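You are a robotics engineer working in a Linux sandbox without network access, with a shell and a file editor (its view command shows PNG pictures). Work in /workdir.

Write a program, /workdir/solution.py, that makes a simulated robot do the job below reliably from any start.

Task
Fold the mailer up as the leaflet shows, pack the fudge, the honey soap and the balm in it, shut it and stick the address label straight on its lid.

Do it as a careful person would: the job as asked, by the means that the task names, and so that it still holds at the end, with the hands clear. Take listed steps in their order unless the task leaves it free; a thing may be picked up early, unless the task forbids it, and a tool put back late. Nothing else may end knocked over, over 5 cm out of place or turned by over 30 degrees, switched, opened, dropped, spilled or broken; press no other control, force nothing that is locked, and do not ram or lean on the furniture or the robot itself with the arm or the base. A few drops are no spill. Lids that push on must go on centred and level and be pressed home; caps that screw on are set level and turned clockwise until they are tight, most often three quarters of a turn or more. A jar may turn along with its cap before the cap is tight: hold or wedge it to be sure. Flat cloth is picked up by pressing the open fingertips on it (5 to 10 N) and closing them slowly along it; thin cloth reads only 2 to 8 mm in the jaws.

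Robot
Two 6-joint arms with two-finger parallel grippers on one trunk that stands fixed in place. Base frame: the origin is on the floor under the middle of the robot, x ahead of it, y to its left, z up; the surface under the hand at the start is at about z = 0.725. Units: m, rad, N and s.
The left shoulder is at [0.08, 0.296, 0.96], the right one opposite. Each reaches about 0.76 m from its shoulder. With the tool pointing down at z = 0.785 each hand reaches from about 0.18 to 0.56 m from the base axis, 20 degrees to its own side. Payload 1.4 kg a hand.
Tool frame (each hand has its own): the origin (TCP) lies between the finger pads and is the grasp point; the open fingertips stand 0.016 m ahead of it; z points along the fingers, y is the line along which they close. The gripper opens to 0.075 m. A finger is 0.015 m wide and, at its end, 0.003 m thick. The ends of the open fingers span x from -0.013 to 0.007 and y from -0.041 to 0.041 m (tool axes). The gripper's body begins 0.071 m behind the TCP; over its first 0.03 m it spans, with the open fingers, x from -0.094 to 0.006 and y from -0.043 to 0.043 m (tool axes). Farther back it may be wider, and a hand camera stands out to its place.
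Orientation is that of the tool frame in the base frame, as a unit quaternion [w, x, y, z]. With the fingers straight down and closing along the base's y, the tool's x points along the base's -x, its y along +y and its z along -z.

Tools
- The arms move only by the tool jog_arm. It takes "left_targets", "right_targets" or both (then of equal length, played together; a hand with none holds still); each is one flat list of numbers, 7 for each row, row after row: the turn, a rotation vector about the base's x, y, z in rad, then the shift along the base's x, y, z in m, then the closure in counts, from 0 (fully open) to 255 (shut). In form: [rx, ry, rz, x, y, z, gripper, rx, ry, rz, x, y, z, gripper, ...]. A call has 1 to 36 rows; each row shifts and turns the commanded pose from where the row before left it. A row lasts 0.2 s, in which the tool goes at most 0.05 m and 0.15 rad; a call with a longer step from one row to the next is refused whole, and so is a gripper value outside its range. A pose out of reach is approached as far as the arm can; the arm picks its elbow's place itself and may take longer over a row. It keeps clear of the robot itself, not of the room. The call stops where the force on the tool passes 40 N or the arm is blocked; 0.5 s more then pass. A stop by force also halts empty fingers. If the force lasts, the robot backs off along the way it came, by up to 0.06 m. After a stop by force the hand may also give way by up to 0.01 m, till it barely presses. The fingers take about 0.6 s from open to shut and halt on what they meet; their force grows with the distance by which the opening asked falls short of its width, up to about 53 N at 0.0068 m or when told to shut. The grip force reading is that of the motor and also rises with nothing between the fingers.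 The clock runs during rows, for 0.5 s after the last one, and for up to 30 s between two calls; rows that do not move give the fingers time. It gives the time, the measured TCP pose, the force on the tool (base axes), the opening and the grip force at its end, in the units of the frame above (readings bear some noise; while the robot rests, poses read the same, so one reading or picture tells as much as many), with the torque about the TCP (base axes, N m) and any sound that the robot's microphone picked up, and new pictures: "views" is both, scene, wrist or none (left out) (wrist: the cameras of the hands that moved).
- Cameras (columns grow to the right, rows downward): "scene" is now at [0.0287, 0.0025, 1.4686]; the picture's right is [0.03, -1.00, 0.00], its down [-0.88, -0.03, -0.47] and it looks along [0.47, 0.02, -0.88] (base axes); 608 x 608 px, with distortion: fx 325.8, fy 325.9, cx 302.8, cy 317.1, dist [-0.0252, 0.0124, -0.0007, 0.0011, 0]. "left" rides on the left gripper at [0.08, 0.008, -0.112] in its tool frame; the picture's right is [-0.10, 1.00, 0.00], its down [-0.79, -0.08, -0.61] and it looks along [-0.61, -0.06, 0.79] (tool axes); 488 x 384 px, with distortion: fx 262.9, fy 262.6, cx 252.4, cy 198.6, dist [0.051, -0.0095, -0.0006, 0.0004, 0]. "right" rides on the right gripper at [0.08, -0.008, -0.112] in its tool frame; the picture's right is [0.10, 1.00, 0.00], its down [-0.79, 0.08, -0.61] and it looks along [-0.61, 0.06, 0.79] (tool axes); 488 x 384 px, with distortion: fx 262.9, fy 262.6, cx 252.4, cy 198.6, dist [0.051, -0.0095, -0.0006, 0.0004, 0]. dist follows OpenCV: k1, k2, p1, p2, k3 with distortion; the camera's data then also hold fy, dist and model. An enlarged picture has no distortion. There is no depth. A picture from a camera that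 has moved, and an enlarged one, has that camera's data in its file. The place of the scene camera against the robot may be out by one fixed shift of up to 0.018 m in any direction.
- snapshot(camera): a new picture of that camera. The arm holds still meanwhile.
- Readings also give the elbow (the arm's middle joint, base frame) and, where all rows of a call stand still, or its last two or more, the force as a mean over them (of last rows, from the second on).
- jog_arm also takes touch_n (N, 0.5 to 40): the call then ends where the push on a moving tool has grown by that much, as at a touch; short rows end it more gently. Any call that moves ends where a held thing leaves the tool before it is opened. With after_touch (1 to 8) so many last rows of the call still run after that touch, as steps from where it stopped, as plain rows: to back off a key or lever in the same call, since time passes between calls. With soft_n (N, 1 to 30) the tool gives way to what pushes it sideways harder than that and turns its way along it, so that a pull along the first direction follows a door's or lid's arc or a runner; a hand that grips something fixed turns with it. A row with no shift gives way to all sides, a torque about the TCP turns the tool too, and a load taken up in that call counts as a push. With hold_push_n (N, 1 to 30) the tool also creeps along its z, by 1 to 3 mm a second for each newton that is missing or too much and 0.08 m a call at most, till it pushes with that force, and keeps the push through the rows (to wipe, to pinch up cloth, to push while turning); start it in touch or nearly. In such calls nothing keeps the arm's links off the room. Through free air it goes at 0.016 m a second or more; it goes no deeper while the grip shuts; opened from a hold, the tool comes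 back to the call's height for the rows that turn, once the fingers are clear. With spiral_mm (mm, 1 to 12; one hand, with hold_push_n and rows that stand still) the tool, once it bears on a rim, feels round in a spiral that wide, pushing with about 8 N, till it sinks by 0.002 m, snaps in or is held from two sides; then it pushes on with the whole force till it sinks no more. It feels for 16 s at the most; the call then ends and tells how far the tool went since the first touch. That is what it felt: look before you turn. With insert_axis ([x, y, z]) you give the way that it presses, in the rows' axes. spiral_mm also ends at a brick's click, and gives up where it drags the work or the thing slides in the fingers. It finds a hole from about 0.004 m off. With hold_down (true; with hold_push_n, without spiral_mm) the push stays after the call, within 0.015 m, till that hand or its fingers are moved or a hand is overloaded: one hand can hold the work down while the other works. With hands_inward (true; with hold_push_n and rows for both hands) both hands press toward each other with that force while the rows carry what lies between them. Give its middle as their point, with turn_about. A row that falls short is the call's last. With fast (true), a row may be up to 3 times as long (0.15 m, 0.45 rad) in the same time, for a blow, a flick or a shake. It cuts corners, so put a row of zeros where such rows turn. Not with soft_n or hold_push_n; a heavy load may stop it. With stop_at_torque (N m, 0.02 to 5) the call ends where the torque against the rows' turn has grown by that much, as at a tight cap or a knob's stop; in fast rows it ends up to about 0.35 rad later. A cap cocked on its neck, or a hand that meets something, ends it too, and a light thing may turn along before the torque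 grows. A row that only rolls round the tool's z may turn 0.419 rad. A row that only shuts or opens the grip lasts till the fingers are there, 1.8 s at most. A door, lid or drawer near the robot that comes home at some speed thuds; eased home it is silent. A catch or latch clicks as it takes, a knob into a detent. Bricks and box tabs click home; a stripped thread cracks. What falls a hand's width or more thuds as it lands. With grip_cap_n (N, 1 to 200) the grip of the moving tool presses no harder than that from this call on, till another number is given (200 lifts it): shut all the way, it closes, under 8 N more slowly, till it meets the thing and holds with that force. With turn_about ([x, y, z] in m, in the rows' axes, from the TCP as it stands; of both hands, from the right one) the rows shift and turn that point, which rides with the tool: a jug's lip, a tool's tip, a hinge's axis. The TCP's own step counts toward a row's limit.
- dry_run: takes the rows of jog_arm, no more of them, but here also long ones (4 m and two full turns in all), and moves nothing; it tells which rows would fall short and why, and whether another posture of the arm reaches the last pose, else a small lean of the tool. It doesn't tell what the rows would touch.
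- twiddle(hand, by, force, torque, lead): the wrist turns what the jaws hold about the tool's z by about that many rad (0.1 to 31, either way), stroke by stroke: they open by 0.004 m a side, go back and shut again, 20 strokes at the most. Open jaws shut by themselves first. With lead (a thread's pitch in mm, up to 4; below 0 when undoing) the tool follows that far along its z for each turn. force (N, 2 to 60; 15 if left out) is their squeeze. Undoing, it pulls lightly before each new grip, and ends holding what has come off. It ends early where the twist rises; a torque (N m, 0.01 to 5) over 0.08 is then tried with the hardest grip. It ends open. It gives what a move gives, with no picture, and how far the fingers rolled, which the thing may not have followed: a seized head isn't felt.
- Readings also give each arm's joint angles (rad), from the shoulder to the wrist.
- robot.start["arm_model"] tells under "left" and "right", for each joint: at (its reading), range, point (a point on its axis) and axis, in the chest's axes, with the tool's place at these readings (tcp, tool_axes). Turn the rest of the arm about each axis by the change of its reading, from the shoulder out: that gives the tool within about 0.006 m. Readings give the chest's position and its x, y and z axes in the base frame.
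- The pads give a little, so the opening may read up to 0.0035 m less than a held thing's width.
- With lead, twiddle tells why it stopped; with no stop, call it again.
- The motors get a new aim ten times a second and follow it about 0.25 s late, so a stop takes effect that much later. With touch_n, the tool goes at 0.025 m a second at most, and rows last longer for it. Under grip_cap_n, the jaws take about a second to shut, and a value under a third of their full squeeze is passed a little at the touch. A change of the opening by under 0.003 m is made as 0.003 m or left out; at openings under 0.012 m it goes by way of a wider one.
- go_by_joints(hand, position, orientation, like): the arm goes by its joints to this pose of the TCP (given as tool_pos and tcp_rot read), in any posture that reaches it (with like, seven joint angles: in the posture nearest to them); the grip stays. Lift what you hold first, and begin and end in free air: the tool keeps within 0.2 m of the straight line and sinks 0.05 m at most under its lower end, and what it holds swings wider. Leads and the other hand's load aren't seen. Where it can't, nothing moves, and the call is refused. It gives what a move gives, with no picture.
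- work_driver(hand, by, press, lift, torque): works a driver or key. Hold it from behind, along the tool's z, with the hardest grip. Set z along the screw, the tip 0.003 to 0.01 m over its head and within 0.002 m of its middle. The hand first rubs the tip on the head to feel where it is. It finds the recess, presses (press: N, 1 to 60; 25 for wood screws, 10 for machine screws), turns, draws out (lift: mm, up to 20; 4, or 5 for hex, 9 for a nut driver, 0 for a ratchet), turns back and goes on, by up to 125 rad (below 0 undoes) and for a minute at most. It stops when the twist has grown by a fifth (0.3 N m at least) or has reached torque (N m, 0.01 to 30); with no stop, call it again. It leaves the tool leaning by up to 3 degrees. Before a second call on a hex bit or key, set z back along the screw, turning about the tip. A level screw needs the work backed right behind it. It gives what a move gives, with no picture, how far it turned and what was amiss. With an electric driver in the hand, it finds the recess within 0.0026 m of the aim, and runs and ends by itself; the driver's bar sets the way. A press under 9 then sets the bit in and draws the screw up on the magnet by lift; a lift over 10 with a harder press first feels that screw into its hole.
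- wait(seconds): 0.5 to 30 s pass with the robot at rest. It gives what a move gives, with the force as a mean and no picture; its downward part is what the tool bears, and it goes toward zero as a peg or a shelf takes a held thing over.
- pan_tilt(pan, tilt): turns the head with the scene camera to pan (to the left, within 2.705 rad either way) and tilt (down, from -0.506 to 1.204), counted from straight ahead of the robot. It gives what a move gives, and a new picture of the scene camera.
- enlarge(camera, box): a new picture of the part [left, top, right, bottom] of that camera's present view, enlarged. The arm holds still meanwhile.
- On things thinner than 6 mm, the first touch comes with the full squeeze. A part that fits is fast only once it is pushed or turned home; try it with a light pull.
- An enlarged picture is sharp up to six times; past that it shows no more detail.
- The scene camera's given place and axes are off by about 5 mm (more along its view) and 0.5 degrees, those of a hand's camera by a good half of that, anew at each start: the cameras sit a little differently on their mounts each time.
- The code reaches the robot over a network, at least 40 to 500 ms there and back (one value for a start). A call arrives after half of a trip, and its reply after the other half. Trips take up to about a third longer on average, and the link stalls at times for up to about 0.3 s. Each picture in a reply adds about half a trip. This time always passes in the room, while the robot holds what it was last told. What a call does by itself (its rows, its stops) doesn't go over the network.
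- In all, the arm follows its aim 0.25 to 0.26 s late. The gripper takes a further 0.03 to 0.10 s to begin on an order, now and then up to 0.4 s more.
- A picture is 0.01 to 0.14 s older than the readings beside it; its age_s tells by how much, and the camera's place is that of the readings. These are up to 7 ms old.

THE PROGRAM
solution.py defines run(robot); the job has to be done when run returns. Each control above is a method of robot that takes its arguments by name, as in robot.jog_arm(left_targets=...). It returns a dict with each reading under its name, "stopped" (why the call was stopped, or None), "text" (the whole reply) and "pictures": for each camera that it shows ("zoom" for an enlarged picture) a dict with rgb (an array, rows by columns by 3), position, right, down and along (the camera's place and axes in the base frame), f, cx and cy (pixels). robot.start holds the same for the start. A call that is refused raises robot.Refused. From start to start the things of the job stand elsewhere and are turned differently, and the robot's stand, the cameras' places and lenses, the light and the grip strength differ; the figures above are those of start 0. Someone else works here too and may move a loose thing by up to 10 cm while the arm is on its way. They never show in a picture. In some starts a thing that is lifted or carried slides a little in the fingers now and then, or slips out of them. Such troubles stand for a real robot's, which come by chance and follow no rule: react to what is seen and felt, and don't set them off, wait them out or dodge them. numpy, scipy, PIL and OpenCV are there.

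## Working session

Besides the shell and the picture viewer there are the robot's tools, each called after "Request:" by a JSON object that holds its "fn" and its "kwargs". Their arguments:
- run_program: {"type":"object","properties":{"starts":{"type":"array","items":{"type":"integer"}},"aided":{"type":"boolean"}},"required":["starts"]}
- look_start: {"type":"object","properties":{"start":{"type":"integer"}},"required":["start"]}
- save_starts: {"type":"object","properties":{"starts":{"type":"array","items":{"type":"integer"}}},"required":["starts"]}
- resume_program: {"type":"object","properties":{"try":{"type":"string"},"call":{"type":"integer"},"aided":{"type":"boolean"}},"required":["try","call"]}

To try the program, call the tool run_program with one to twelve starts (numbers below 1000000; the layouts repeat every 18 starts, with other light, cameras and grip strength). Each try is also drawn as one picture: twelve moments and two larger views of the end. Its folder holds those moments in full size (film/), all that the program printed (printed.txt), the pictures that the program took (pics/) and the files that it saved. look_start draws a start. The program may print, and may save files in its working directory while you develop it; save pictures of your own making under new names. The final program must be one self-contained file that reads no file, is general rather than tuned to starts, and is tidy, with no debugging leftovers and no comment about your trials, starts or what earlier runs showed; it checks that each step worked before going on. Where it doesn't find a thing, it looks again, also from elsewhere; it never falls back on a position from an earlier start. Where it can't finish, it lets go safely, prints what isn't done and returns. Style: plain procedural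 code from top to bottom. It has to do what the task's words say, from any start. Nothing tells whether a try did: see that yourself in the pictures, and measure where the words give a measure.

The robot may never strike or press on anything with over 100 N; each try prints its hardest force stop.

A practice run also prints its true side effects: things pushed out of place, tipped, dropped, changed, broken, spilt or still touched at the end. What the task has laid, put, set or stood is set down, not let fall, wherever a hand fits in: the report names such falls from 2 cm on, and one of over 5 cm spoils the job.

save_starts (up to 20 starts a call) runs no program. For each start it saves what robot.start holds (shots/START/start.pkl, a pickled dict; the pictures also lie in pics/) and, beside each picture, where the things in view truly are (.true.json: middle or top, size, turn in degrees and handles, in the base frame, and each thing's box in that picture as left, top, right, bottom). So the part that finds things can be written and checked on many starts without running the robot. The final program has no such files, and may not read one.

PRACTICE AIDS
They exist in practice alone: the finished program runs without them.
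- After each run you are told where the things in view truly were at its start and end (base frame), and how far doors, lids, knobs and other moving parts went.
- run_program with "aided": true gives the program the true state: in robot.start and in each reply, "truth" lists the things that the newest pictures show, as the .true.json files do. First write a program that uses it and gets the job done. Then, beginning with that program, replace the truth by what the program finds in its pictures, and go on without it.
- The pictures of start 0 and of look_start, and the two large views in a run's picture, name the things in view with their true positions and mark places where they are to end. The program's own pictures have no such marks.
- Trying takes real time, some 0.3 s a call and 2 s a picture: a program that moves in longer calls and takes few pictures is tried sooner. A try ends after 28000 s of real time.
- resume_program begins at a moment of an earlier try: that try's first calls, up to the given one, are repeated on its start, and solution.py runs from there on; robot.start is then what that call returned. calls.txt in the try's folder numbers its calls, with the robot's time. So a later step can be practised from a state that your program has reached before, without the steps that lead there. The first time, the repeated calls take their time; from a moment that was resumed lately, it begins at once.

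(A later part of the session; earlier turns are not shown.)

```bash
cd /workdir; cat src/60_handling.py src/70_fold.py
```

```text
# ---------------------------------------------------------------- ways of handling card

FINGERS = np.array([(x, y * np.interp(h, (0, 15, 28, 42, 58), (3, 5, 8, 13, 19)), -h) for h in range(0, 60, 2) for y in (-1, 1)
                    for x in np.linspace(7, -4 - 0.97 * h, 8)])


def pause(seconds):
    S["reply"] = S["robot"].wait(seconds=seconds)


def up(height, T):
    return shift(0, 0, height) @ T


def here(side):
    """The fingertips' place in the mailer's frame."""
    return apply(inv(S["box"]), tip(side)[:3, 3])


def on(name, angle, point):
    """Where a point given on the flat blank lies in the mailer's frame, when its panel is folded by this angle."""
    return apply(panel_pose(name, {**S["angles"], name: angle}), point)


def from_side(side, p, behind, above, spin=0.0):
    """The hand reaching in to p from its own side, its wrist swung by these angles towards the lid and upwards."""
    sign = SIGN[side]
    return S["box"] @ hand(p, -sign * behind, 0, -sign * (90 - above)) @ turn(Z, sign * spin)


def touching(name, angle, point, T):
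    """The shut hand, turned as T, with its tips at a point of a folded panel and backed off till it only touches the outside."""
    panel = S["box"] @ panel_pose(name, {**S["angles"], name: angle})
    T = pose(T, apply(panel, (*point, CARD / 2)))
    p = apply(inv(panel) @ T, FINGERS)
    outline = PANELS[name][3].astype(np.float32)
    over = np.array([cv2.pointPolygonTest(outline, (float(u), float(v)), False) >= 0 for u, v, _ in p])
    return shift(-panel[:3, 2] * np.max(p[over, 2])) @ T


def reached(side, T):
    q, short = solve(S[side], T, joints(side))
    if short > 8:
        raise Failed(f"the {side} hand cannot reach {np.round(T[:3, 3])}")
    return q


def lead(side, T, width=None, steady=False, **options):
    """Goes to a pose against a load, ahead of it by as much as the soft joints are now behind.

    With steady, the other hand, which holds the mailer, makes up for what it has given way.
    """
    other = OTHER[side]
    paths = {side: [(reached(side, T) + S[side]["aim"] - joints(side), S[side]["width"] if width is None else width)]}
    if steady:
        paths[other] = [S[other]["aim"] + S["steady"]["joints"] - joints(other)]
    return move(paths, **{"speed": 80, **options})


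def relax(side, *path):
    """Takes the load off both hands after a steadied push."""
    move({side: path, OTHER[side]: [S["steady"]["aim"]] * len(path)}, speed=60)


def loaded(side, T, push, point=(0, 0, 0)):
    """Joint aims that make the soft arm rest at T while a point of the hand pushes with this force (N)."""
    q = reached(side, T)
    now, points, axes = chain(S[side], q)
    return q + np.cross(axes, (apply(now, point) - points) / 1e3) @ push / STIFFNESS


def bear_down(side, spot, load, aside=0.0):
    """From a place without load just above a spot, presses down on it with about this force, and with another aside."""
    free = force(side)[2]
    go(side, loaded(side, up(-load / 12, spot), aside - 0.8 * load * Z), speed=40, settle=2)
    for _ in range(4):
        missing = load - (force(side)[2] - free)
        if abs(missing) < 1.5 + 0.1 * load:
            break
        go(side, up(-np.clip(missing / 4, -2, 3), aim(side)), speed=20, settle=2)


def hold(side, spot, load, aside=0.0):
    """Presses the shut fingers on a spot of the mailer, which follows them as far as they slide."""
    travel({side: up(80, spot)}, 0.0)
    go(side, up(6, spot), settle=1)
    bear_down(side, spot, load, aside)
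    S["box"] = shift((tip(side) - spot)[:3, 3] * (1, 1, 0)) @ S["box"]


def ease_off(*sides, rise=60):
    """Lets the arms' springs relax and lifts the hands."""
    move({side: [up(2, tip(side)), up(10, tip(side))] for side in sides}, speed=50)
    move({side: [up(rise, aim(side))] for side in sides}, speed=200)


def drag(goal, spots):
    """Slides the mailer over the table under the fingertips of both hands."""
    travel({side: up(90, S["box"] @ spots[side]) for side in SIDES}, 0.0)
    move({side: [up(6, S["box"] @ spots[side])] for side in SIDES}, settle=1)
    for side in SIDES:
        bear_down(side, S["box"] @ spots[side], 9)
    carry = goal @ inv(S["box"])
    ends = {side: carry @ tip(side) for side in SIDES}
    for _ in range(3):
        move({side: [shift((ends[side] - tip(side))[:3, 3] * (1, 1, 0)) @ aim(side)] for side in SIDES}, speed=60, settle=1)
    ease_off(*SIDES)
    S["box"] = blend(S["box"], goal, 0.85)


def take_handle(side):
    """Pinches the raised front wall, stands it upright and holds the mailer down by it."""
    def grip(angle):
        return S["box"] @ turn(Y, angle - 90, (-56.5, 0, CARD / 2)) @ hand((-56.5, SIGN[side] * 38, 27), -SIGN[side] * 90, 33)

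    G = grip(S["angles"]["front"])
    travel({side: up(40, G @ shift(0, 0, -45))}, 36.0)
    go(side, G @ shift(0, 0, -45), G, speed=100, settle=1)
    go(side, 0.0, settle=3, grip_cap_n=200)
    go(side, grip(90), speed=40, settle=1)
    S["angles"]["front"] = 90.0
    bear_down(side, grip(90), 10)
    look_at_mailer()
    S["handle"] = inv(S["box"]) @ tip(side)
    st("handle", side); show(); print(opening(side))  #D


def take_side_wall(side, pitch=8, goal=None):
    """Pinches a finished side wall, moves the mailer by it if asked to, and holds it down."""
    grip = hand((-33, SIGN[side] * 88.5, 42) if pitch > 20 else (-22, SIGN[side] * 88.5, 34), 0, pitch)
    G = S["box"] @ grip
    travel({side: up(100, G)}, 34.0)
    go(side, G, speed=100, settle=1)
    go(side, 0.0, settle=3, grip_cap_n=25)
    if goal is not None:
        go(side, up(8, G), up(8, goal @ grip), goal @ grip, speed=80, settle=1)
        S["box"] = goal
    bear_down(side, S["box"] @ grip, 12)
    look_at_mailer()
    S["handle"] = inv(S["box"]) @ tip(side)
    S["steady"] = {"joints": joints(side), "aim": S[side]["aim"]}
    st("wall", side); show(); print(opening(side))  #D


def leave_handle(side):
    go(side, tip(side), speed=40)
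    go(side, 28.0, settle=1, grip_cap_n=200)
    go(side, up(100, aim(side)), speed=150)
    park(side)
    look_at_mailer()


# ---------------------------------------------------------------- folding

def wing_stroke():
    """The shut fingertips slide over the table against the left wing's edge, push on it and lift it."""
    def pusher(angle, w, push=0.0, short=0.0):
        a, before = np.radians((angle, start))
        T = S["box"] @ hand((186, 84 + short + 54 * np.cos(a), w + 54 * (np.sin(a) - np.sin(before))), 0, 5, -12)
        return loaded("left", T, -push * S["box"][:3, 1]) if push else T

    start = max(0.0, S["angles"]["left wing"])
    travel({"left": pusher(start, 70, short=8)}, 0.0)
    go("left", pusher(start, 6, short=8), settle=1)
    bear_down("left", pusher(start, 0, short=8), 6)
    w = apply(inv(S["box"]), aim("left")[:3, 3])[2]
    go("left", *[pusher(start, w + rise, push) for push, rise in ((1, 3), (3.5, 3), (3.5, 3), (3.5, -1), (13, 0))], speed=25, settle=1)
    st("in", "left")  #D
    go("left", *[pusher(start, w + rise, 13) for rise in (2, 4, 6)],
       *[pusher(start + (72 - start) * s, w + 6, push) for s, push in zip(np.arange(1, 9) / 8, (13, 13, 13, 13, 10, 7, 5, 4))], speed=30)
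    pause(3)
    st("bent", "left")  #D
    go("left", pusher(50, w + 20, short=10), pusher(0, 110, short=30), speed=100)


def bend_wing():
    """Bends the left wing up from the flat blank, so that it can be pinched."""
    hold("right", S["box"] @ hand((160, -10, CARD), 40, 32), 25, 5 * S["box"][:3, 1])
    S["angles"]["left wing"] = 0.0
    for _ in range(5):
        wing_stroke()
        S["angles"]["left wing"] += 20
        print(look_at_mailer(**{"left wing": 30})); show()  #D
        if S["angles"]["left wing"] > 28:
            break
    ease_off("right")
    park(*SIDES)
    look_at_mailer()
    show(); truth()  #D


def lift_lid():
    """Pinches the bent wing and swings lid and back wall up by it."""
    def grip(back, lid, wing):
        flat = hand((184, 116, CARD / 2), 0, 0, -90)
        return S["box"] @ panel_pose("left wing", {"back": back, "lid": lid, "left wing": wing}) @ flat

    wing = S["angles"]["left wing"]
    travel({"left": grip(0, 0, wing) @ shift(0, 0, -70)}, 22.0)
    go("left", grip(0, 0, wing), speed=100, settle=1)
    st("around", "left", "right")  #D
    go("left", 0.0, settle=3)
    hold("right", S["box"] @ hand((-32, -5, CARD), 90, 17, -17), 22)
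    st("pinched", "left"); print(opening("left"))  #D
    for angles in ((15, 0, wing), (35, 0, 35), (55, -5, 25), (72, -15, 15), (88, -27, 5)):
        lead("left", grip(*angles))
        st(angles, "left", "right")  #D
    pause(2)
    go("left", grip(70, -15, 10), grip(50, -5, 15), speed=100)
    go("left", 30.0, settle=1)
    go("left", aim("left") @ shift(0, 0, -50))
    S["angles"].update({"back": 48.0, "lid": -5.0, "left wing": 15.0})
    look_at_mailer(back=15, lid=10)
    show(); truth()  #D


def raise_back_wall():
    """Pushes the half-raised back wall far over from outside, so that it springs back to about upright."""
    def pusher(angle, r, v, behind, above):
        return from_side("left", on("back", angle, (56.5 + r, v, -5)), behind, above)

    now = S["angles"]["back"] - 6
    go("left", (pusher(now, 70, 165, 12, 18), 0.0), pusher(now, 70, 74, 12, 18), settle=1)
    st("behind", "left")  #D
    for angle, r, behind, above in ((70, 60, 12, 18), (88, 55, 10, 20), (102, 53, 10, 25), (114, 52, 10, 30), (126, 52, 8, 35),
                                    (137, 52, 6, 38), (146, 52, 4, 40), (154, 52, 4, 40), (156, 52, 4, 40)):
        lead("left", pusher(angle, r, 74, behind, above))
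        st(angle, "left")  #D
    pause(6)
    go("left", *[pusher(angle, 53, v, 10, above) for angle, v, above in ((110, 74, 30), (75, 74, 18), (75, 170, 18))], speed=80)
    ease_off("right")
    go("left", up(100, aim("left")))
    park(*SIDES)
    S["angles"].update(back=80.0, lid=-25.0)
    look_at_mailer(back=10, lid=20)
    show(); truth()  #D


def raise_front_wall():
    """Rocks the mailer back by its lid, sets a fingertip under the front wall and pushes that far over."""
    def rocker(angle):
        a, b = apply(turn(Y, angle, (57, 0, 0)) @ panel_pose("lid", S["angles"]), [(119, 20, 4.5), (229, 20, 4.5)])
        return S["box"] @ hand(a + (b - a) * (126 - a[0]) / (b[0] - a[0]), -45, 30)

    def pusher(u, w, lean):
        return S["box"] @ hand((u, -25, w), 90, 10, -lean)

    def pushing(angle):
        lean = np.interp(angle, (20, 70, 150), (22, 30, 48))
        face = np.radians(lean - 8)
        u, _, w = on("front", angle, (-103.5, 0, -3))
        if angle < 70:
            u, _, w = on("front", angle, (-118.7, 0, 0)) + 18 * vec(np.sin(face), 0, -np.cos(face)) - 4.5 * X
        return pusher(u, max(w, 5), lean)

    travel({"right": pusher(-140, 60, 12), "left": shift(-30, 0, 30) @ rocker(0)}, 0.0)
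    go("left", rocker(-2), settle=1)
    for angle in (8, 16, 22, 27):
        lead("left", rocker(angle), speed=50, settle=1)
    go("right", pusher(-135, 14, 15), pusher(-104, 8, 22), speed=80, settle=1)
    bear_down("right", pusher(-104, 0, 22), 5)
    st("under", "right", "left")  #D
    go("left", shift(-30, 0, 70) @ aim("left"), speed=60)
    spot = S["box"] @ hand((10, -15, CARD), -90, 22)
    travel({"left": up(100, spot)})
    go("left", up(22, spot), up(12, spot), speed=80, settle=1)
    bear_down("left", spot, 22)
    S["angles"].update(front=20.0, back=S["angles"]["back"] - 8)
    look_at_mailer(front=15)
    st("held", "right", "left"); show()  #D
    for angle in (30, 42, 55, 72, 88, 102, 115, 127, 137, 145, 150, 152):
        lead("right", pushing(angle))
        st(angle, "right")  #D
    pause(6)
    go("right", pushing(120), pushing(90), pushing(72), shift(-15, 0, 80) @ pushing(72), speed=80)
    ease_off("left")
    park(*SIDES)
    S["angles"]["front"] = 82.0
    look_at_mailer()
    show(); truth()  #D


EAR_WAYS = {  # the ear's angle, then yaw, pitch and roll of the left hand that pushes it
    "front": ((-15, -85, 30, 15), (10, -70, 40, 5), (40, -45, 45, -10), (70, -20, 40, -25), (95, 0, 30, -35), (120, 0, 22, -42),
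              (138, 0, 18, -45), (153, 0, 15, -45)),
    "back": ((-25, -10, 20, -45), (10, -20, 35, -35), (40, -30, 45, -30), (70, -30, 45, -30), (95, -30, 45, -30), (120, -30, 45, -30),
             (138, -30, 45, -30), (153, -30, 45, -30))}


def fold_ear(side, wall):
    """Pushes an ear far in with the fingertips, so that it springs back to a right angle."""
    name, sign = f"{side} {wall} ear", SIGN[side]
    point = (-86 if wall == "front" else 86, sign * 130)
    way = [touching(name, angle, point, S["box"] @ hand((0, 0, 0), sign * yaw, pitch, sign * roll))
           for angle, yaw, pitch, roll in EAR_WAYS[wall]]
    outside = shift(S["box"][:3, 1] * sign * 30) @ way[0]
    travel({side: up(70, outside)}, 0.0)
    go(side, outside, way[0], speed=100, settle=1)
    for T in way[1:]:
        lead(side, T)
    pause(4)
    st("ear", side)  #D
    go(side, way[5], way[4], way[3], up(70, way[3]), speed=100)
    S["angles"][name] = 88.0


def straighten_back_wall(side):
    """Nudges the back wall upright, where its crease's friction holds it."""
    def pusher(angle, v=74):
        return from_side(side, on("back", angle, (103, SIGN[side] * v, -5)), -10, 20)

    travel({side: up(40, pusher(58, 170))}, 0.0)
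    go(side, pusher(58, 150), pusher(58), speed=100, settle=1)
    for angle in (78, 90, 93):
        lead(side, pusher(angle), settle=1)
    go(side, pusher(72), pusher(72, 170), up(80, pusher(72, 170)), speed=100)
    S["angles"]["back"] = 82.0


def straddling(side, outer, top, inner, r, low, u, pitch):
    """The open hand with one fingertip on the outer wall and one on the inner wall, folded by these angles; also its opening."""
    sign, angles = SIGN[side], {"left outer": outer, "left top": top, "left inner": inner}
    a = apply(panel_pose("left inner", angles), (0, 163.1 + r, -0.5))[1:]
    b = apply(panel_pose("left outer", angles), (0, 93.4 + low, -0.5))[1:]
    (v, w), (dv, dw) = (a + b) / 2, a - b
    lean = 90 - np.degrees(np.arctan2(-dv, dw))
    return S["box"] @ shift(u, sign * v, w) @ turn(X, -sign * lean) @ hand((0, 0, 0), 0, pitch), np.clip(np.hypot(dv, dw), 13, OPEN)


def raise_side(side):
    """Tilts the mailer by its front wall, sets the fingertips under the side wall and stands that up."""
    sign, other = SIGN[side], OTHER[side]

    def tilted(angle):
        return turn(X, sign * angle, (0, -sign * 93, 0))

    def under(tilt, angle, above, r=112, below=0):
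        a = np.radians(angle)
        p = apply(tilted(tilt), (-15, sign * (93.4 + r * np.cos(a)), 1.5 + r * np.sin(a))) - below * Z
        return from_side(side, p, -8, above)

    go(other, tip(other), S["box"] @ tilted(24) @ S["handle"], speed=50, settle=1)
    st("tilted", other)  #D
    travel({side: up(60, under(24, 0, 22, 170, 25))}, 0.0)
    go(side, under(24, 0, 22, 170, 25), under(24, 0, 22, 112, 25), under(24, 0, 20, 112, 8), speed=100, settle=1)
    st("under", side); photo("under")  #D
    move({other: [S["box"] @ tilted(12) @ S["handle"], up(2, S["box"] @ S["handle"])],
          side: [under(12, 28, 18), under(0, 55, 16)]}, speed=40, settle=1)
    bear_down(other, S["box"] @ S["handle"], 12)
    st("lowered", side, other)  #D
    for angle in (62, 72):
        lead(side, under(0, angle, 15))
    S["angles"].update({f"{side} outer": 67.0, f"{side} top": 7.0, f"{side} inner": 7.0})
    look_at_mailer()
    st("raised", side, other); show()  #D


def roll_side(side):
    """Rolls the inner wall over the ears between the two fingertips, then presses the wall down till its tabs click."""
    for state in ((88, 20, 16, 44, 38, -10, 10), (91, 42, 20, 46, 40, 5, 22), (91, 55, 38, 46, 34, 18, 33), (91, 68, 50, 46, 28, 28, 42),
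                  (91, 78, 66, 46, 25, 33, 47), (91, 77, 86, 46, 22, 33, 49), (90, 72, 102, 46, 21, 31, 51)):
        lead(side, *straddling(side, *state), speed=60, settle=1)
        st(state[:3], side)  #D
    leave_handle(OTHER[side])
    park(OTHER[side])
    go(side, tip(side), speed=30)
    for cap in (10, 25, 50):
        go(side, 0.0, grip_cap_n=cap, settle=4)
        st(("squeezed", cap, opening(side)), side)  #D
        if opening(side) < 11.5:
            break
    go(side, 0.0, grip_cap_n=3, settle=2)
    spot, free, clicks = tip(side), force(side)[2], 0
    for k in range(1, 12):
        reply = go(side, up(-2.0 * k, true_tip(S[side], loaded(side, spot, -min(2.0 * k, 14) * Z, (6, 0, -75)))), speed=20, settle=1)
        clicks += reply["text"].count("click")
        st((k, opening(side)), side)  #D
        if force(side)[2] - free > 27 or reply["stopped"]:
            break
    go(side, up(3, tip(side)), speed=30)
    go(side, 30.0, grip_cap_n=200, settle=1)
    go(side, aim(side) @ shift(0, 0, -60), up(60, aim(side) @ shift(0, 0, -70)), speed=100)
    park(side)
    S["angles"].update({f"{side} {name}": 90.0 for name in ("outer", "top", "inner")}, front=88.0, back=88.0)
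    look_at_mailer()
    show(); truth()  #D
```

```bash
cd /workdir; cat src/75_lid.py src/78_pack.py src/80_shut.py src/90_label.py; echo ------; cat dev/devtools.py dev/build.py; echo -----; cat dev/y1.py dev/y3.py dev/y4.py dev/y5.py dev/y6.py; cat dev/q.sh
```

```text
def across(p, pitch, side, outward=33):
    """The hand at p with one finger ahead of the other, leaning towards the robot."""
    return S["box"] @ shift(p) @ turn(Y, -pitch) @ turn(X, -SIGN[side] * outward) @ hand((0, 0, 0), SIGN[side] * -90)


def on_lid(name, point, **angles):
    return apply(panel_pose(name, {**S["angles"], **angles}), point)


def fold_tuck(side):
    """Pinches the tuck flap and bends it forward, then pushes it on past a right angle with one finger."""
    def at(lid, tuck, r, w=CARD / 2):
        return on_lid("tuck", (228.6 + r, SIGN[side] * 35, w), lid=lid, tuck=tuck)

    def pushing(lid, tuck):
        return across(at(lid, tuck, 46, 0), 50, side) @ shift(0, -SIGN[side] * 20, 0)

    back, lid, tuck = (S["angles"].get(name, 0.0) for name in ("back", "lid", "tuck"))
    G = across(at(lid, tuck, 32), max(15.0, back + lid + tuck - 90), side)
    travel({side: G @ shift(0, 0, -60)}, 60.0)
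    go(side, G, speed=100, settle=1)
    st("around", side)  #D
    go(side, 0.0, settle=3, grip_cap_n=200)
    st("pinched", side)  #D
    for lid, tuck in ((-26, 45), (-26, 65), (-28, 88)):
        lead(side, across(at(lid, tuck, 35), back + lid + tuck - 90, side))
        st(tuck, side)  #D
    go(side, (across(at(-26, 80, 35, -4), 50, side) @ shift(0, -SIGN[side] * 20, 0), 40.0), pushing(-22, 74), speed=60)
    st("open", side)  #D
    for tuck in (90, 104, 116, 124):
        lead(side, pushing(-20, tuck), settle=1)
        st(tuck, side)  #D
    pause(4)
    go(side, pushing(-20, 95), pushing(-20, 65), pushing(-20, 65) @ shift(0, 0, -60), speed=80)
    park(side)
    S["angles"].update(lid=-20.0, tuck=72.0)
    look_at_mailer(lid=15, tuck=15)
    show(); truth()  #D


def fold_wing(side):
    """One finger pushes the wing round, the other ends behind the lid, and they squeeze it far over."""
    sign, rest = SIGN[side], S["angles"]["lid"]

    def funnel(angle, ahead, above, give, slack=0.0):
        a, b = np.radians((angle, ahead))
        v, n = 42 * np.cos(a) + 2 * np.sin(a), 42 * np.sin(a) - 2 * np.cos(a)
        width = 56.0 if angle < 100 else slack + (n + 1.5) * np.cos(b) - (v - 1.5) * np.sin(b)
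        lid = S["box"] @ panel_pose("lid", {**S["angles"], "lid": rest + give})
        T = lid @ shift(173, sign * (82.1 + v), CARD / 2 + n) @ turn(X, sign * ahead) @ hand((0, 0, 0), -sign * above, 0, -sign * 90)
        return T @ shift(0, sign * width / 2, 0), float(width)

    behind = funnel(-30, 25, 38, 0)[0]
    travel({side: up(40, behind @ shift(0, 0, -60))}, 56.0)
    go(side, behind @ shift(0, 0, -60), behind, speed=100, settle=1)
    st("behind", side)  #D
    for state in ((15, 25, 38, 8), (40, 25, 35, 12), (65, 25, 30, 12), (90, 22, 20, 10), (112, 14, 12, 8, 11), (130, 8, 6, 6, 3), (145, 5, 6, 5),
                  (158, 5, 6, 5), (162, 5, 6, 5)):
        lead(side, *funnel(*state), steady=True, settle=1)
        st(state, side); print(opening(side))  #D
    for give in (-10, -26):
        lead(side, *funnel(160, 5, 6, give), steady=True, settle=1)
        st(give, side)  #D
    pause(3)
    relax(side, funnel(130, 8, 6, -10, 5), funnel(105, 16, 12, -8, 11), funnel(80, 25, 25, -8))
    go(side, up(40, aim(side) @ shift(0, 0, -70)))
    park(side)
    S["angles"][f"{side} wing"] = 90.0
    look_at_mailer(lid=15)
    show(); truth()  #D


# ---------------------------------------------------------------- packing

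GOODS = {"fudge": (90, 48), "soap": (70, 45), "balm": (49, 49)}


def grasp(name, pitch):
    """The left hand round a good, across its width; for the round balm, from any side."""
    T = S["goods"][name]
    p = T[:3, 3] * (1, 1, 0) + (0, 0, TABLE + 6)
    yaws = range(-90, 91, 30) if name == "balm" else heading(T) + vec(0, 180)
    best = max((hand(p, yaw, pitch) for yaw in yaws), key=lambda G: min(25, leeway("left", G), leeway("left", up(90, G))))
    return best if min(leeway("left", best), leeway("left", up(90, best))) > 2 else None


def pack(name):
    """Sets a good down in the middle of the mailer and slides it to its side."""
    width, sign = GOODS[name][1], {"fudge": -1, "soap": 1, "balm": 0}[name]
    yaw, pitch = (-90, 22) if name == "balm" else (0, 27)
    G = grasp(name, pitch)
    travel({"left": up(70, G)}, OPEN)
    go("left", up(25, G), G, speed=100, settle=1)
    go("left", width + 12.0)
    go("left", 0.0, grip_cap_n=6, settle=4); st(("gripped", opening("left")), "left")  #D
    go("left", up(100, G), speed=120)
    way = [S["box"] @ hand((u, sign * 12, w), yaw, pitch) for u, w in ((-30, 105), (-6, 82), (-1, 50), (1, 14), (1, 8))]
    travel({"left": way[0]})
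    go("left", *way[1:4], speed=80, settle=1)
    lead("left", way[4], speed=30, settle=1); st(("down", opening("left")), "left")  #D
    go("left", width + 8.0, grip_cap_n=200, settle=1)
    go("left", way[2], speed=80)
    if sign:
        def pusher(v, w, roll):
            return S["box"] @ hand((1, sign * v, w), 0, pitch, sign * roll)
        start, end = 12 - width / 2 - 9, 76 - width - 3
        go("left", (pusher(start, 45, 0), 0.0), pusher(start, 10, 0), speed=80, settle=1)
        go("left", pusher(end - 6, 10, 9), speed=30, settle=1)
        lead("left", pusher(end, 10, 9), speed=30, settle=1); st("pushed", "left")  #D
        go("left", pusher(end - 12, 12, 5), pusher(0, 50, 0), speed=80)
    go("left", way[1], way[0], speed=120)


def hold_by_rim(side):
    """Holds the mailer down by the top of a side wall, clear of the lid's way."""
    spot = from_side(side, (-10, SIGN[side] * 89, 68), -8, 52)
    travel({side: up(60, spot)}, 0.0)
    go(side, up(5, spot), settle=1)
    lead(side, up(5, spot), settle=1)
    bear_down(side, spot, 10)
    st("rim", side)  #D


def shut_lid(side):
    """One finger draws the lid forward; the other bends the tuck flap in, so that it goes down behind the front wall."""
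    def outside(name, lid, tuck, r):
        return on_lid(name, (228.6 + r, SIGN[side] * 8, 0), back=90, lid=lid, tuck=tuck)

    def drawing(lid, lean, width=OPEN, back=31):
        along = vec(-np.sin(np.radians(lean)), 0, np.cos(np.radians(lean)))
        p = outside("lid", lid, 0, -back) if lid > lean else outside("lid", lid, 0, 2) - (back + 2) * along
        return across(p, lean, side, 18) @ shift(0, -SIGN[side] * width / 2, 0), width

    def squeezing(lid, tuck):
        du, _, dw = outside("lid", lid, tuck, -31) - outside("tuck", lid, tuck, 28)
        return drawing(lid, np.degrees(np.arctan2(dw, du)), float(np.hypot(du, dw)))

    behind = drawing(S["angles"]["lid"] - 7, 15, back=20)[0]
    travel({side: up(70, behind)}, OPEN)
    go(side, behind, speed=100, settle=1)
    st("behind", side); photo("behind")  #D
    for state in ((0, 15, OPEN, 28), (15, 10), (28, 3), (40, -6), (48, -12), (48, -10, 62.0)):
        lead(side, *drawing(*state), settle=1)
        st(state, side)  #D
    for state in ((50, 80), (51, 92)):
        lead(side, *squeezing(*state), settle=1)
        st(state, side); print(opening(side))  #D
    ease_off(OTHER[side])
    for state in ((52, 103), (54, 114), (62, 116), (71, 112)):
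        lead(side, *squeezing(*state), settle=1)
        st(state, side); print(opening(side))  #D
    photo("entered"); mark("entered")  #D
    for state in ((73, 18, 43.0), (76, 12, 48.0), (83, 8, 50.0), (90, 5, 50.0), (92, 5, 50.0)):
        lead(side, *drawing(*state), settle=1)
        st(state, side)  #D
    photo("pressed"); mark("pressed")  #D
    pause(8)
    st("held", side)  #D
    ease_off(side)
    st("free", side)  #D


# ---------------------------------------------------------------- the label

def pinching(label, way, tilt, bent):
    """The fingers round the label's free end, tilted by one angle while that end is bent up by another."""
    swing, flip = way
    end = apply(turn(Y, bent, (-16, 0, 0)), (-42.5, 0, 0))
    return label @ shift(end) @ turn(Y, tilt) @ shift(12, 0, 0) @ turn(Z, swing) @ turn(X, 90 * flip) @ hand((0, 0, 0), 0, 90)


def lowest_tilt(label, way, rise):
    for tilt in range(15, 61, 5):
        G = pinching(label, way, tilt, 0)
        if min(leeway("right", T) for T in (G, up(rise, G), G @ shift(0, 0, -28))) > 4:
            return tilt
    return 200


def take_label(label, way, tilt):
    width = 2 * (12 * np.tan(np.radians(tilt)) + 6)
    G = pinching(label, way, tilt, 0)
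    before = shift(-28 * label[:3, 0]) @ G
    travel({"right": up(50, before)}, width)
    go("right", before, G, speed=60, settle=1)
    lead("right", G, settle=1); lab("a")  #D
    go("right", *[(pinching(label, way, tilt, tilt * s), width * (1 - s)) for s in (0.25, 0.5, 0.75, 1)], settle=3, grip_cap_n=200); lab("b")
    go("right", up(55, pinching(label, way, tilt, tilt)), speed=40, settle=1); lab("c")


def lay_label(spot, way, tilt):
    def holding(slope, height):
        return spot @ shift(42.5, 0, height) @ turn(Y, slope) @ shift(-58.5, 0, 0) @ turn(Y, -slope) @ shift(16, 0, 0) @ pinching(np.eye(4), way, tilt, tilt)

    droop = tilt + 7
    travel({"right": holding(droop, 20)}); lab("d")
    lead("right", holding(droop, 6), settle=1); lab("e")
    go("right", *[holding(s, 0) for s in np.linspace(droop, droop / 2, 3)], speed=25, settle=1); lab("f")
    go("right", *[holding(s, 0) for s in np.linspace(droop / 2, 1, 3)], speed=25, settle=1); lab("g")
    presser = spot @ hand((15, 5, 0), -60, 25)
    hold("left", presser, 8); lab("h")
    go("right", 8.0, settle=2); lab("i")
    go("right", shift(-25 * spot[:3, 0]) @ aim("right"), speed=20, settle=1); lab("j")
    go("right", up(60, shift(-10 * spot[:3, 0]) @ aim("right"))); park("right"); lab("k")
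    ease_off("left"); park("left"); lab("l")
------


# ---------------------------------------------------------------- DEV ONLY
import pickle, base64, zlib
np.set_printoptions(precision=1, suppress=True, linewidth=220)
class Counting:
    def __init__(self, robot, n): self.r, self.n, self.start, self.Refused, self.truth = robot, n, robot.start, robot.Refused, {}
    def __getattr__(self, name):
        def f(**kw):
            self.n += 1
            out = getattr(self.r, name)(**kw)
            if out.get("truth"): self.truth.update({t["name"]: t for t in out["truth"]}); self.fresh = {t["name"]: t for t in out["truth"]}
            if out.get("stopped"): print("   [stop]", self.n, str(out["stopped"])[:150])
            for k, v in out.items():
                if "out of reach" in k: print("   [SHORT]", self.n, k[:5], v[:150])
            if name in ("jog_arm", "wait"):
                for line in out["text"].split("\n"):
                    if not re.match(r"t:|left[_ ]|right[_ ]|chest|head pan|stops so far|stopped|truth|picture", line) and line.strip(): print("   [note]", self.n, line[:160])
            return out
        return f
def mark(name):
    st = {k: v for k, v in S.items() if k != "robot"}
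    st["reply"] = {k: v for k, v in st["reply"].items() if k != "pictures"}
    st["overview"] = dict(st["overview"], rgb=np.zeros((608, 608, 0)), yellow=None)
    pickle.dump((S["robot"].n, st), open(f"state_{name}.pkl", "wb"))
    print("MARK", name, "call", S["robot"].n, "t", S["reply"]["t"])
def restore(robot):
    n, st = pickle.loads(zlib.decompress(base64.b64decode(STATE)))
    S.clear(); S.update(st); S["robot"] = Counting(robot, n)
SHORT = {"front wall": "F", "back wall": "B", "lid": "L", "tuck flap": "T", "front ear": "fe", "back ear": "be", "outer wall": "o", "wall top": "t", "inner wall": "i", "lid wing": "w"}
def truth(tag="", look=True):
    if look:
        close_up(apply(S["box"], [(-130, -200, 0), (-130, 200, 0), (200, 200, 150), (200, -200, 150)]))
    out = []
    for n, t in sorted(getattr(S["robot"], "fresh", {}).items()):
        if "now" in t:
            n = n[7:]; pre = ""
            for sd in SIDES:
                if n.startswith(sd): pre = sd[0].upper(); n = n[len(sd) + 1:]
            if abs(t["now"]) > 0.6: out.append(f"{pre}{SHORT.get(n, n)}={t['now']:.0f}")
        elif n == "mailer": out.insert(0, f"box{[round(1e3 * c) for c in t['centre']]},{t['yaw']:.0f},{t['tilt']}")
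    print("T", S["robot"].n, tag, " ".join(out))
def rep(side, tag=""):
    B = inv(S["box"])
    print(" ", S["robot"].n, tag, side, "tip", (B @ tip(side))[:3, 3], "aim", (B @ aim(side))[:3, 3], "F", B[:3, :3] @ force(side), "w", round(opening(side), 1))

def show(tag=""):
    B = S["box"]
    print("  SEEN", tag, B[:2, 3], round(heading(B), 1), {k: round(v) for k, v in S["angles"].items() if abs(v) > 0.5})
def overlay(name, view=None):
    view = view or close_up(np.vstack([corners(n, S["box"], S["angles"]) for n in PANELS]), 12)
    im = view["rgb"].astype(np.uint8).copy()
    for n in PANELS:
        c = project(view, corners(n, S["box"], S["angles"])); k = len(c) // 2
        cv2.polylines(im, [np.round(c[k:] * 16).astype(np.int32)], True, (255, 0, 0), 1, cv2.LINE_AA, 4)
    cv2.imwrite(name + ".png", im[..., ::-1])
def photo(name, camera=None):
    v = snapshot(camera) if camera else close_up(apply(S["box"], [(-130, -170, 0), (-130, 170, 0), (120, 170, 150), (120, -170, 150)]))
    cv2.imwrite(name + ".png", v["rgb"].astype(np.uint8)[..., ::-1])
def side_hand(p, az, el, spin=0): return hand(p, -az, 0, -(90 - el)) @ turn(Z, spin)
def shove(name, to, yaw_to):
    snapshot("scene"); t = S["robot"].fresh[name]
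    p = vec(1e3 * t["centre"][0] + 21, 1e3 * t["centre"][1] - 1.5, TABLE + 4)
    yaw = wrap(t["yaw"], 180)
    pitch = next(a for a in (0, 10, 20, 30, 40) if posture("left", hand(p + 70 * Z, yaw, a)) is not None)
    G, D = hand(p, yaw, pitch), hand((*to, TABLE + 5), yaw_to, pitch)
    travel({"left": shift(0, 0, 70) @ G}, OPEN); go("left", G, 62.0, settle=1); go("left", 0.0, grip_cap_n=6)
    for _ in range(3): print("  grip", S["reply"]["t"], opening("left"), S["reply"]["left_gripper_force"]); pause(0.5)
    go("left", shift(0, 0, 35) @ G, shift(0, 0, 35) @ D, D, settle=1); print(opening("left"), S["reply"]["left_gripper_force"])
    go("left", 65.0, shift(0, 0, 70) @ D, grip_cap_n=200)
def st(t, *sides):
    B = inv(S["box"])
    print("  ", t, *[f"{s[0].upper()} {(B @ tip(s))[:3, 3]} aim{(B @ aim(s))[:3, 3]} F{B[:3, :3] @ force(s)}" for s in sides], end=" "); truth()
def wz(name, side, box=(190, 110, 310, 200)):
    im = S["robot"].enlarge(camera=side, box=list(box))["pictures"]["zoom"]["rgb"]
    cv2.imwrite(name + ".png", im[..., :3][..., ::-1])
def zoom(name, *pts, margin=10):
    v = close_up(apply(S["box"], pts), margin)
    cv2.imwrite(name + ".png", v["rgb"].astype(np.uint8)[..., ::-1])
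#!/usr/bin/env python3
"""build.py EXPERIMENT [RUN MARK]  -> solution.py"""
import os,sys,glob,pickle,zlib,base64
src=''.join(open(f).read() for f in sorted(glob.glob('/workdir/src/*.py')))
if sys.argv[1]=='final': open('/workdir/solution.py','w').write(''.join(l for l in src.splitlines(True) if not l.rstrip().endswith('#D')));sys.exit()
src+=open('/workdir/dev/devtools.py').read()
if len(sys.argv)>2:
    d=glob.glob(f'/workdir/runs/{sys.argv[2]}*')[0]
    b=open(f'{d}/state_{sys.argv[3]}.pkl','rb').read()
    src+='STATE=%r\n'%base64.b64encode(zlib.compress(b));print('resume',d.split('/')[-1],'call',pickle.loads(b)[0])
src+='V=%s\n'%os.environ.get('V','None')
src+=open(f'/workdir/dev/{sys.argv[1]}.py').read()
compile(src,'s','exec')
open('/workdir/solution.py','w').write(src)
-----
def run(robot):
    robot = Counting(robot, 0)
    begin(robot)
    for s in SIDES: calibrate(s)
    show(); truth(); mark("cal")
    drag(shift(345, -15, TABLE) @ turn(Z, 3), {s: hand((30, SIGN[s] * 125, CARD), 0) for s in SIDES})
    park(*SIDES)
    print(look_at_mailer()); show(); truth(); mark("p1")
    bend_wing(); mark("wing")
    lift_lid(); mark("lid")
    raise_back_wall(); mark("back")
    drag(shift(405, 10, TABLE), {s: hand((-5, SIGN[s] * 125, CARD), -SIGN[s] * 90, 14) for s in SIDES}); park(*SIDES)
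    print(look_at_mailer()); show(); mark("p2")
    raise_front_wall(); mark("front")
def run(robot):
    restore(robot)
    for s in SIDES: S[s]["lost"] = False
    shove("fudge", (470, 440), 60); park("left")
    bend_wing(); mark("wing")
    if S["angles"]["left wing"] < 20: return
    lift_lid(); mark("lid")
    raise_back_wall(); mark("back")
    drag(shift(405, 10, TABLE), {s: hand((-5, SIGN[s] * 125, CARD), -SIGN[s] * 90, 14) for s in SIDES}); park(*SIDES)
    print(look_at_mailer()); show(); mark("p2")
    raise_front_wall(); mark("front")
def goods():
    snapshot("scene"); S["goods"] = {}
    for n, k in (("fudge", "fudge"), ("soap", "honey soap"), ("balm", "balm")):
        t = S["robot"].fresh.get(k)
        if t:
            S["goods"][n] = shift(1e3 * np.array(t["centre"]) + (21, -1.5, 0)) @ turn(Z, t["yaw"])
            print("   ", n, (inv(S["box"]) @ S["goods"][n])[:3, 3], round(wrap(t["yaw"] - heading(S["box"]), 180)), t["tilt"], end="")
    print()
def run(robot):
    restore(robot)
    S["firm"] = {n for n in PANELS if n not in ("lid", "tuck", "left wing", "right wing")}
    S["angles"].update({n: 90.0 for n in S["firm"] - {"floor"}}, lid=-17.0)
    leave_handle("left"); show(); truth()
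    take_side_wall("right", 30, shift(398, -20, TABLE))
    fold_wing("left")
    leave_handle("right"); show(); truth(); mark("wings")
    goods()
    hold_by_rim("right")
    for name in GOODS:
        pack(name); park("left"); goods(); photo(name); mark(name)
    ease_off("right"); park("right"); look_at_mailer(); show(); truth(); goods(); photo("packed"); mark("packed")
    hold_by_rim("left")
    shut_lid("right")
    park(*SIDES); truth(); pause(10); truth(); mark("shut")
    photo("done")
def run(robot):
    restore(robot)
    hold_by_rim("left")
    shut_lid("right")
    park(*SIDES); truth(); pause(10); truth(); mark("shut")
    photo("done")
def lab(tag):
    v = close_up(apply(tip("right"), [(80, 80, 60), (-80, -80, 60), (80, -80, -20), (-80, 80, -20)]))
    cv2.imwrite(tag + ".png", v["rgb"].astype(np.uint8)[..., ::-1])
    photo(tag + "2", "right")
    t = S["robot"].fresh.get("address label")
    print(S["robot"].n, tag, tip("right")[:3, 3], force("right"), round(opening("right"), 1), t and [t[k] for k in ("centre", "yaw", "tilt", "foot_top_z")])
def run(robot):
    restore(robot)
    S["angles"].update(lid=90.0, tuck=90.0); S["firm"] = set(PANELS)
    S["box"] = shift(398, -24, TABLE) @ turn(Z, -6); print(look_at_mailer()); show()
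    L = shift(464 + 21, -337.5, 800) @ turn(Z, -33)
    spot = S["box"] @ shift(0, -18, 65.7)
    ways = [((b, f), lowest_tilt(L, (b, f), 55), lowest_tilt(spot, (b, f), 55)) for f in (1, -1) for b in range(-45, 61, 15)]
    print(ways)
    way, a, b = min(ways, key=lambda w: w[1] + w[2])
    take_label(L, way, a); mark("taken")
    lay_label(spot, way, b); mark("laid")
#!/bin/bash
# last run's output without the tray's creases
/workdir/dev/p.sh ${1:-60} 420 | sed -E 's/ (Lbe|Lfe|Rbe|Rfe|Li|Lo|Lt|Ri|Ro|Rt|F|B)=(8[5-9]|9[0-5])//g; s/, .(right front|left front|left back|right back) ear.: [0-9]+//g; s/, .(left|right) (outer|top|inner).: [0-9]+//g' | cut -c1-${2:-190}
```

```bash
cd /workdir; python dev/o24.py | cut -c1-200; cat dev/off.py; cat dev/m.py; cat dev/p.sh; ls shots/0 shots/0/pics
```

```text
0 mailer [406. -31.] 0.0 label [ 464. -336.] -33.0 fudge [550 192] 158  soap [380 367] -55 balm [502 295] 175
1 mailer [337.  -8.] -25.0 label [ 413. -265.] -17.0 fudge [491 413] 173  soap [326 395] 41 balm [422 311] -79
2 mailer [371. -30.] 20.0 label [ 325. -293.] -32.0 fudge [318 319] 156  soap [419 416] 41 balm [516 304] -77
3 mailer [ 273. -121.] -7.0 label [ 340. -417.] -28.0 fudge [429 136] -81  soap [207 241] 128 balm [360 410] 176
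4 mailer [419.  44.] -5.0 label [ 572. -241.] 29.0 fudge [510 509] 154  soap [605 284] 11 balm [405 397] 101
5 mailer [306. -28.] -30.0 label [ 359. -339.] -20.0 fudge [445 267] 16  soap [288 272] 141 balm [500 152] 79
6 mailer [248.  53.] -12.0 label [ 489. -233.] -26.0 fudge [497 289] -84  soap [257 349] 101 balm [320 455] 98
7 mailer [317. -15.] 2.0 label [ 557. -433.] 36.0 fudge [572 225] -130  soap [409 222] 0 balm [288 313] -154
8 mailer [393.  75.] -26.0 label [ 494. -265.] -31.0 fudge [512 471] -160  soap [350 381] -101 balm [550 348] 62
9 mailer [238. 126.] -17.0 label [ 390. -190.] -34.0 fudge [485 291] -143  soap [392 468] -57 balm [295 441] 144
10 mailer [356.  37.] 3.0 label [ 521. -294.] -21.0 fudge [516 345] 92  soap [426 271] 115 balm [246 252] 143
11 mailer [336. -63.] 9.0 label [ 537. -329.] 15.0 fudge [367 269] 179  soap [537 207] -98 balm [405 376] -27
12 mailer [326.  -1.] 9.0 label [ 389. -358.] 37.0 fudge [499 432] 77  soap [437 315] 29 balm [325 306] -103
13 mailer [360. -66.] 25.0 label [ 426. -395.] 14.0 fudge [376 374] -60  soap [568 225] 23 balm [228 334] 83
14 mailer [ 449. -126.] 14.0 label [ 586. -429.] 15.0 fudge [533 338] -161  soap [599 113] -142 balm [445 208] 59
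15 mailer [299.  44.] -16.0 label [ 301. -318.] 33.0 fudge [525 278] -86  soap [402 307] -36 balm [206 425] 22
16 mailer [351.  -7.] -25.0 label [ 371. -367.] 16.0 fudge [506 278] 34  soap [253 307] 83 balm [331 482] 98
17 mailer [371.  65.] -16.0 label [ 368. -361.] 2.0 fudge [630 260] 62  soap [499 432] 93 balm [287 353] 31
1 15 -60: 0----- -30: 2----- 0: 6--+-- 30: 5----- 45: 3----- 60: 1----- 75: 2--+-- 90: 0-----
1 30 -60: 4----- -30: 5----- 0: 9----+ 30: 9-+++- 45: 7--+++ 60: 5--+++ 75: 0----- 90: 0-----
1 45 -60: 5----- -30: 6----- 0:11----- 30:14+++-+ 45:11+++++ 60: 7+++++ 75: 0----- 90: 0-----
-1 15 -60: 4----- -30: 5+++-+ 0: 7-+++- 30: 1----- 45: 0----- 60: 0----- 75: 0----- 90: 0-----
-1 30 -60: 7----- -30:12+++-+ 0: 9+++++ 30: 5+++++ 45: 1--++- 60: 1--+-- 75: 2----- 90: 0-----
-1 45 -60: 8----- -30:14+++-+ 0:10+++++ 30: 6+++++ 45: 6+++++ 60: 5+++++ 75: 4-++++ 90: 0-----
"""offline: exec this to get the source, arms of start 0 and clearance checks"""
import sys,pickle,json,glob
exec(''.join(open(f).read() for f in sorted(glob.glob('/workdir/src/*.py'))))
np.set_printoptions(precision=1, suppress=True, linewidth=220)
_st=pickle.load(open('/workdir/shots/0/start.pkl','rb'))
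for _s in SIDES: S[_s]=read_arm(_st,_s)
def line(a,b,r,step=8):
    a,b=vec(*a),vec(*b);n=int(np.linalg.norm(b-a)/step)+2
    return [(*(a+(b-a)*t),r) for t in np.linspace(0,1,n)]
def hand_balls(w):
    out={}
    for nm,sg in(('fA',-1),('fB',1)):
        P=[]
        for h in list(range(1,30,4))+list(range(30,75,6)):
            t=np.interp(h,[0,15,28,42,58,68],[3,5,8,13,19,24]);xb=np.interp(h,[0,20,40,60,70],[-4,-24,-42,-62,-95])
            for y in(1,t-1): P+=line((6,sg*(w/2+y),-h),(xb+1,sg*(w/2+y),-h),1,6)
        out[nm]=np.array(P)
    hw=max(43,w/2+24);P=[]
    for y in np.linspace(-43+12,43-12,6):P+=line((-88,y,-88),(-6,y,-88),12)
    for sg in(-1,1):P+=line((-93,sg*(hw-7),-78),(-1,sg*(hw-7),-78),7)
    out['plate']=np.array(P)
    out['motor']=np.array(line((-44,0,-110),(-44,0,-185),31)+line((-82,0,-105),(-82,0,-115),15))
    out['cam']=np.array(line((-15,0,-139),(86,0,-135),5)+[(86,0,-135,18)])
    return out
def balls(side,q,w):
    T,pts,ax=chain(S[side],q)
    out={k:np.c_[apply(T,v[:,:3]),v[:,3]] for k,v in hand_balls(w).items()}
    c=apply(T,(-44,0,-183));o=-ax[4]
    out['wrist']=np.array(line(c+30*o,c+62*o,35)+line(c+45*o,pts[3],38))
    out['fore']=np.array(line(pts[3],pts[2],40,15));out['upper']=np.array(line(pts[2],pts[1],42,15))
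    return out
def poly_dist(P,poly):
    a=poly;b=np.roll(poly,-1,0);d=b-a
    t=np.clip(((P[:,None]-a)*d).sum(2)/((d*d).sum(1)+1e-9),0,1)
    dist=np.linalg.norm(P[:,None]-(a+t[...,None]*d),axis=2).min(1)
    cross=((a[:,1]>P[:,None,1])!=(b[:,1]>P[:,None,1]))&(P[:,None,0]<a[:,0]+(P[:,None,1]-a[:,1])*d[:,0]/(d[:,1]+1e-9))
    return np.where(cross.sum(1)%2==1,0,dist)
MARG={'cam':15,'plate':9,'motor':15,'fA':17,'fB':17,'wrist':0,'fore':0}
def gaps(side,T,w,box,angles,skip=(),other=None,q0=None):
    q,e=solve(S[side],T,S[side]['at'] if q0 is None else q0)
    if e>1: return {'UNREACH':-e},q
    lo,hi=S[side]['range'].T;m=np.degrees(np.minimum(q-lo,hi-q))
    G={f'j{m.argmin()+1}':m.min()}
    B=balls(side,q,w)
    P=np.vstack([v for k,v in B.items() if k not in('upper',)]);names=np.array(sum([[k]*len(v) for k,v in B.items() if k!='upper'],[]))
    fing=(names=='fA')|(names=='fB')
    def put(tag,d):
        i=d.argmin();G[f'{names[i]}-{tag}']=d[i]
    put('table',P[:,2]-P[:,3]-TABLE+fing*15)
    put('robot',np.hypot(np.maximum(P[:,0]-151,0),np.maximum(np.abs(P[:,2]-827)-20,0))-P[:,3]-np.array([MARG[k] for k in names]))
    for nm in PANELS if angles is not None else ():
        L=apply(inv(box@panel_pose(nm,angles)),P[:,:3])
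        d=np.hypot(poly_dist(L[:,:2],PANELS[nm][3]),np.maximum(np.abs(L[:,2]-1.5)-1.5,0))-P[:,3]
        put(nm,d+fing*(100 if nm in skip else 5))
    if other is not None:
        os_=OTHER[side];key=other[0].tobytes()
        if key not in _oc:
            qo,_=solve(S[os_],other[0],S[os_]['at']);O=balls(os_,qo,other[1]);_oc[key]=(np.vstack(list(O.values())),sum([[k]*len(v) for k,v in O.items()],[]))
        O,on_=_oc[key]
        D=cdist(P[:,:3],O[:,:3])-P[:,None,3]-O[None,:,3];i,j=np.unravel_index(D.argmin(),D.shape)
        G[f'{names[i]}/{on_[j]}']=D[i,j]-OM
    return G,q
_oc={};OM=15
from scipy.spatial.distance import cdist
def report(side,T,w,box,angles,skip=(),other=None,margin=15,q0=None):
    G,q=gaps(side,T,w,box,angles,skip,other,q0)
    return ', '.join(f'{k} {v:.0f}' for i,(k,v) in enumerate(sorted(G.items(),key=lambda kv:kv[1])) if v<margin or i==0),q
#!/usr/bin/env python3
"""montage: m.py out cols size run pics..."""
import sys,glob
from PIL import Image,ImageDraw
cols=int(sys.argv[1]);size=int(sys.argv[2]);fs=[]
last=sorted(glob.glob('/workdir/runs/*'))[-1]
for a in sys.argv[3:]:
    if a.startswith('r='): last=glob.glob('/workdir/runs/'+a[2:]+'*')[0];continue
    fs+=sorted(glob.glob(a if '/' in a else last+'/pics/'+a+'.png') or glob.glob(last+'/'+a+'.png'))
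rows=(len(fs)+cols-1)//cols
ims=[Image.open(f).convert('RGB') for f in fs]
h=max(int(size*i.height/i.width) for i in ims)
W=Image.new('RGB',(cols*size,rows*h))
for i,(f,im) in enumerate(zip(fs,ims)):
    im=im.resize((size,int(size*im.height/im.width)),Image.LANCZOS);ImageDraw.Draw(im).text((3,3),f.split('/')[-1],fill=(255,0,255))
    W.paste(im,((i%cols)*size,(i//cols)*h))
W.save('/workdir/pics/m.png');print(len(fs),W.size)
#!/bin/bash
# print the last run's output, short
d=$(ls -d /workdir/runs/* | tail -1); grep -v "^truly" $d/printed.txt | cut -c1-${2:-210} | head -${1:-70}
shots/0:
pics
start.pkl

shots/0/pics:
000_left.json
000_left.png
000_left.true.json
000_right.json
000_right.png
000_right.true.json
000_scene.json
000_scene.png
000_scene.true.json
```

```bash
cd /workdir; python - <<'E'
import cv2,numpy as np,glob
ims=[]
for k in range(18):
    f=glob.glob(f'shots/{k}/pics/*scene.png')[0]
    im=cv2.imread(f)[60:480,:]
    im=cv2.resize(im,(456,315),interpolation=cv2.INTER_AREA)
    cv2.putText(im,str(k),(5,20),0,0.7,(0,0,255),2)
    ims.append(im)
cv2.imwrite('pics/m.png',np.vstack([np.hstack(ims[i:i+4]+[np.zeros_like(ims[0])]*(4-len(ims[i:i+4]))) for i in range(0,18,4)]))
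E
```

```text
(no output)
```

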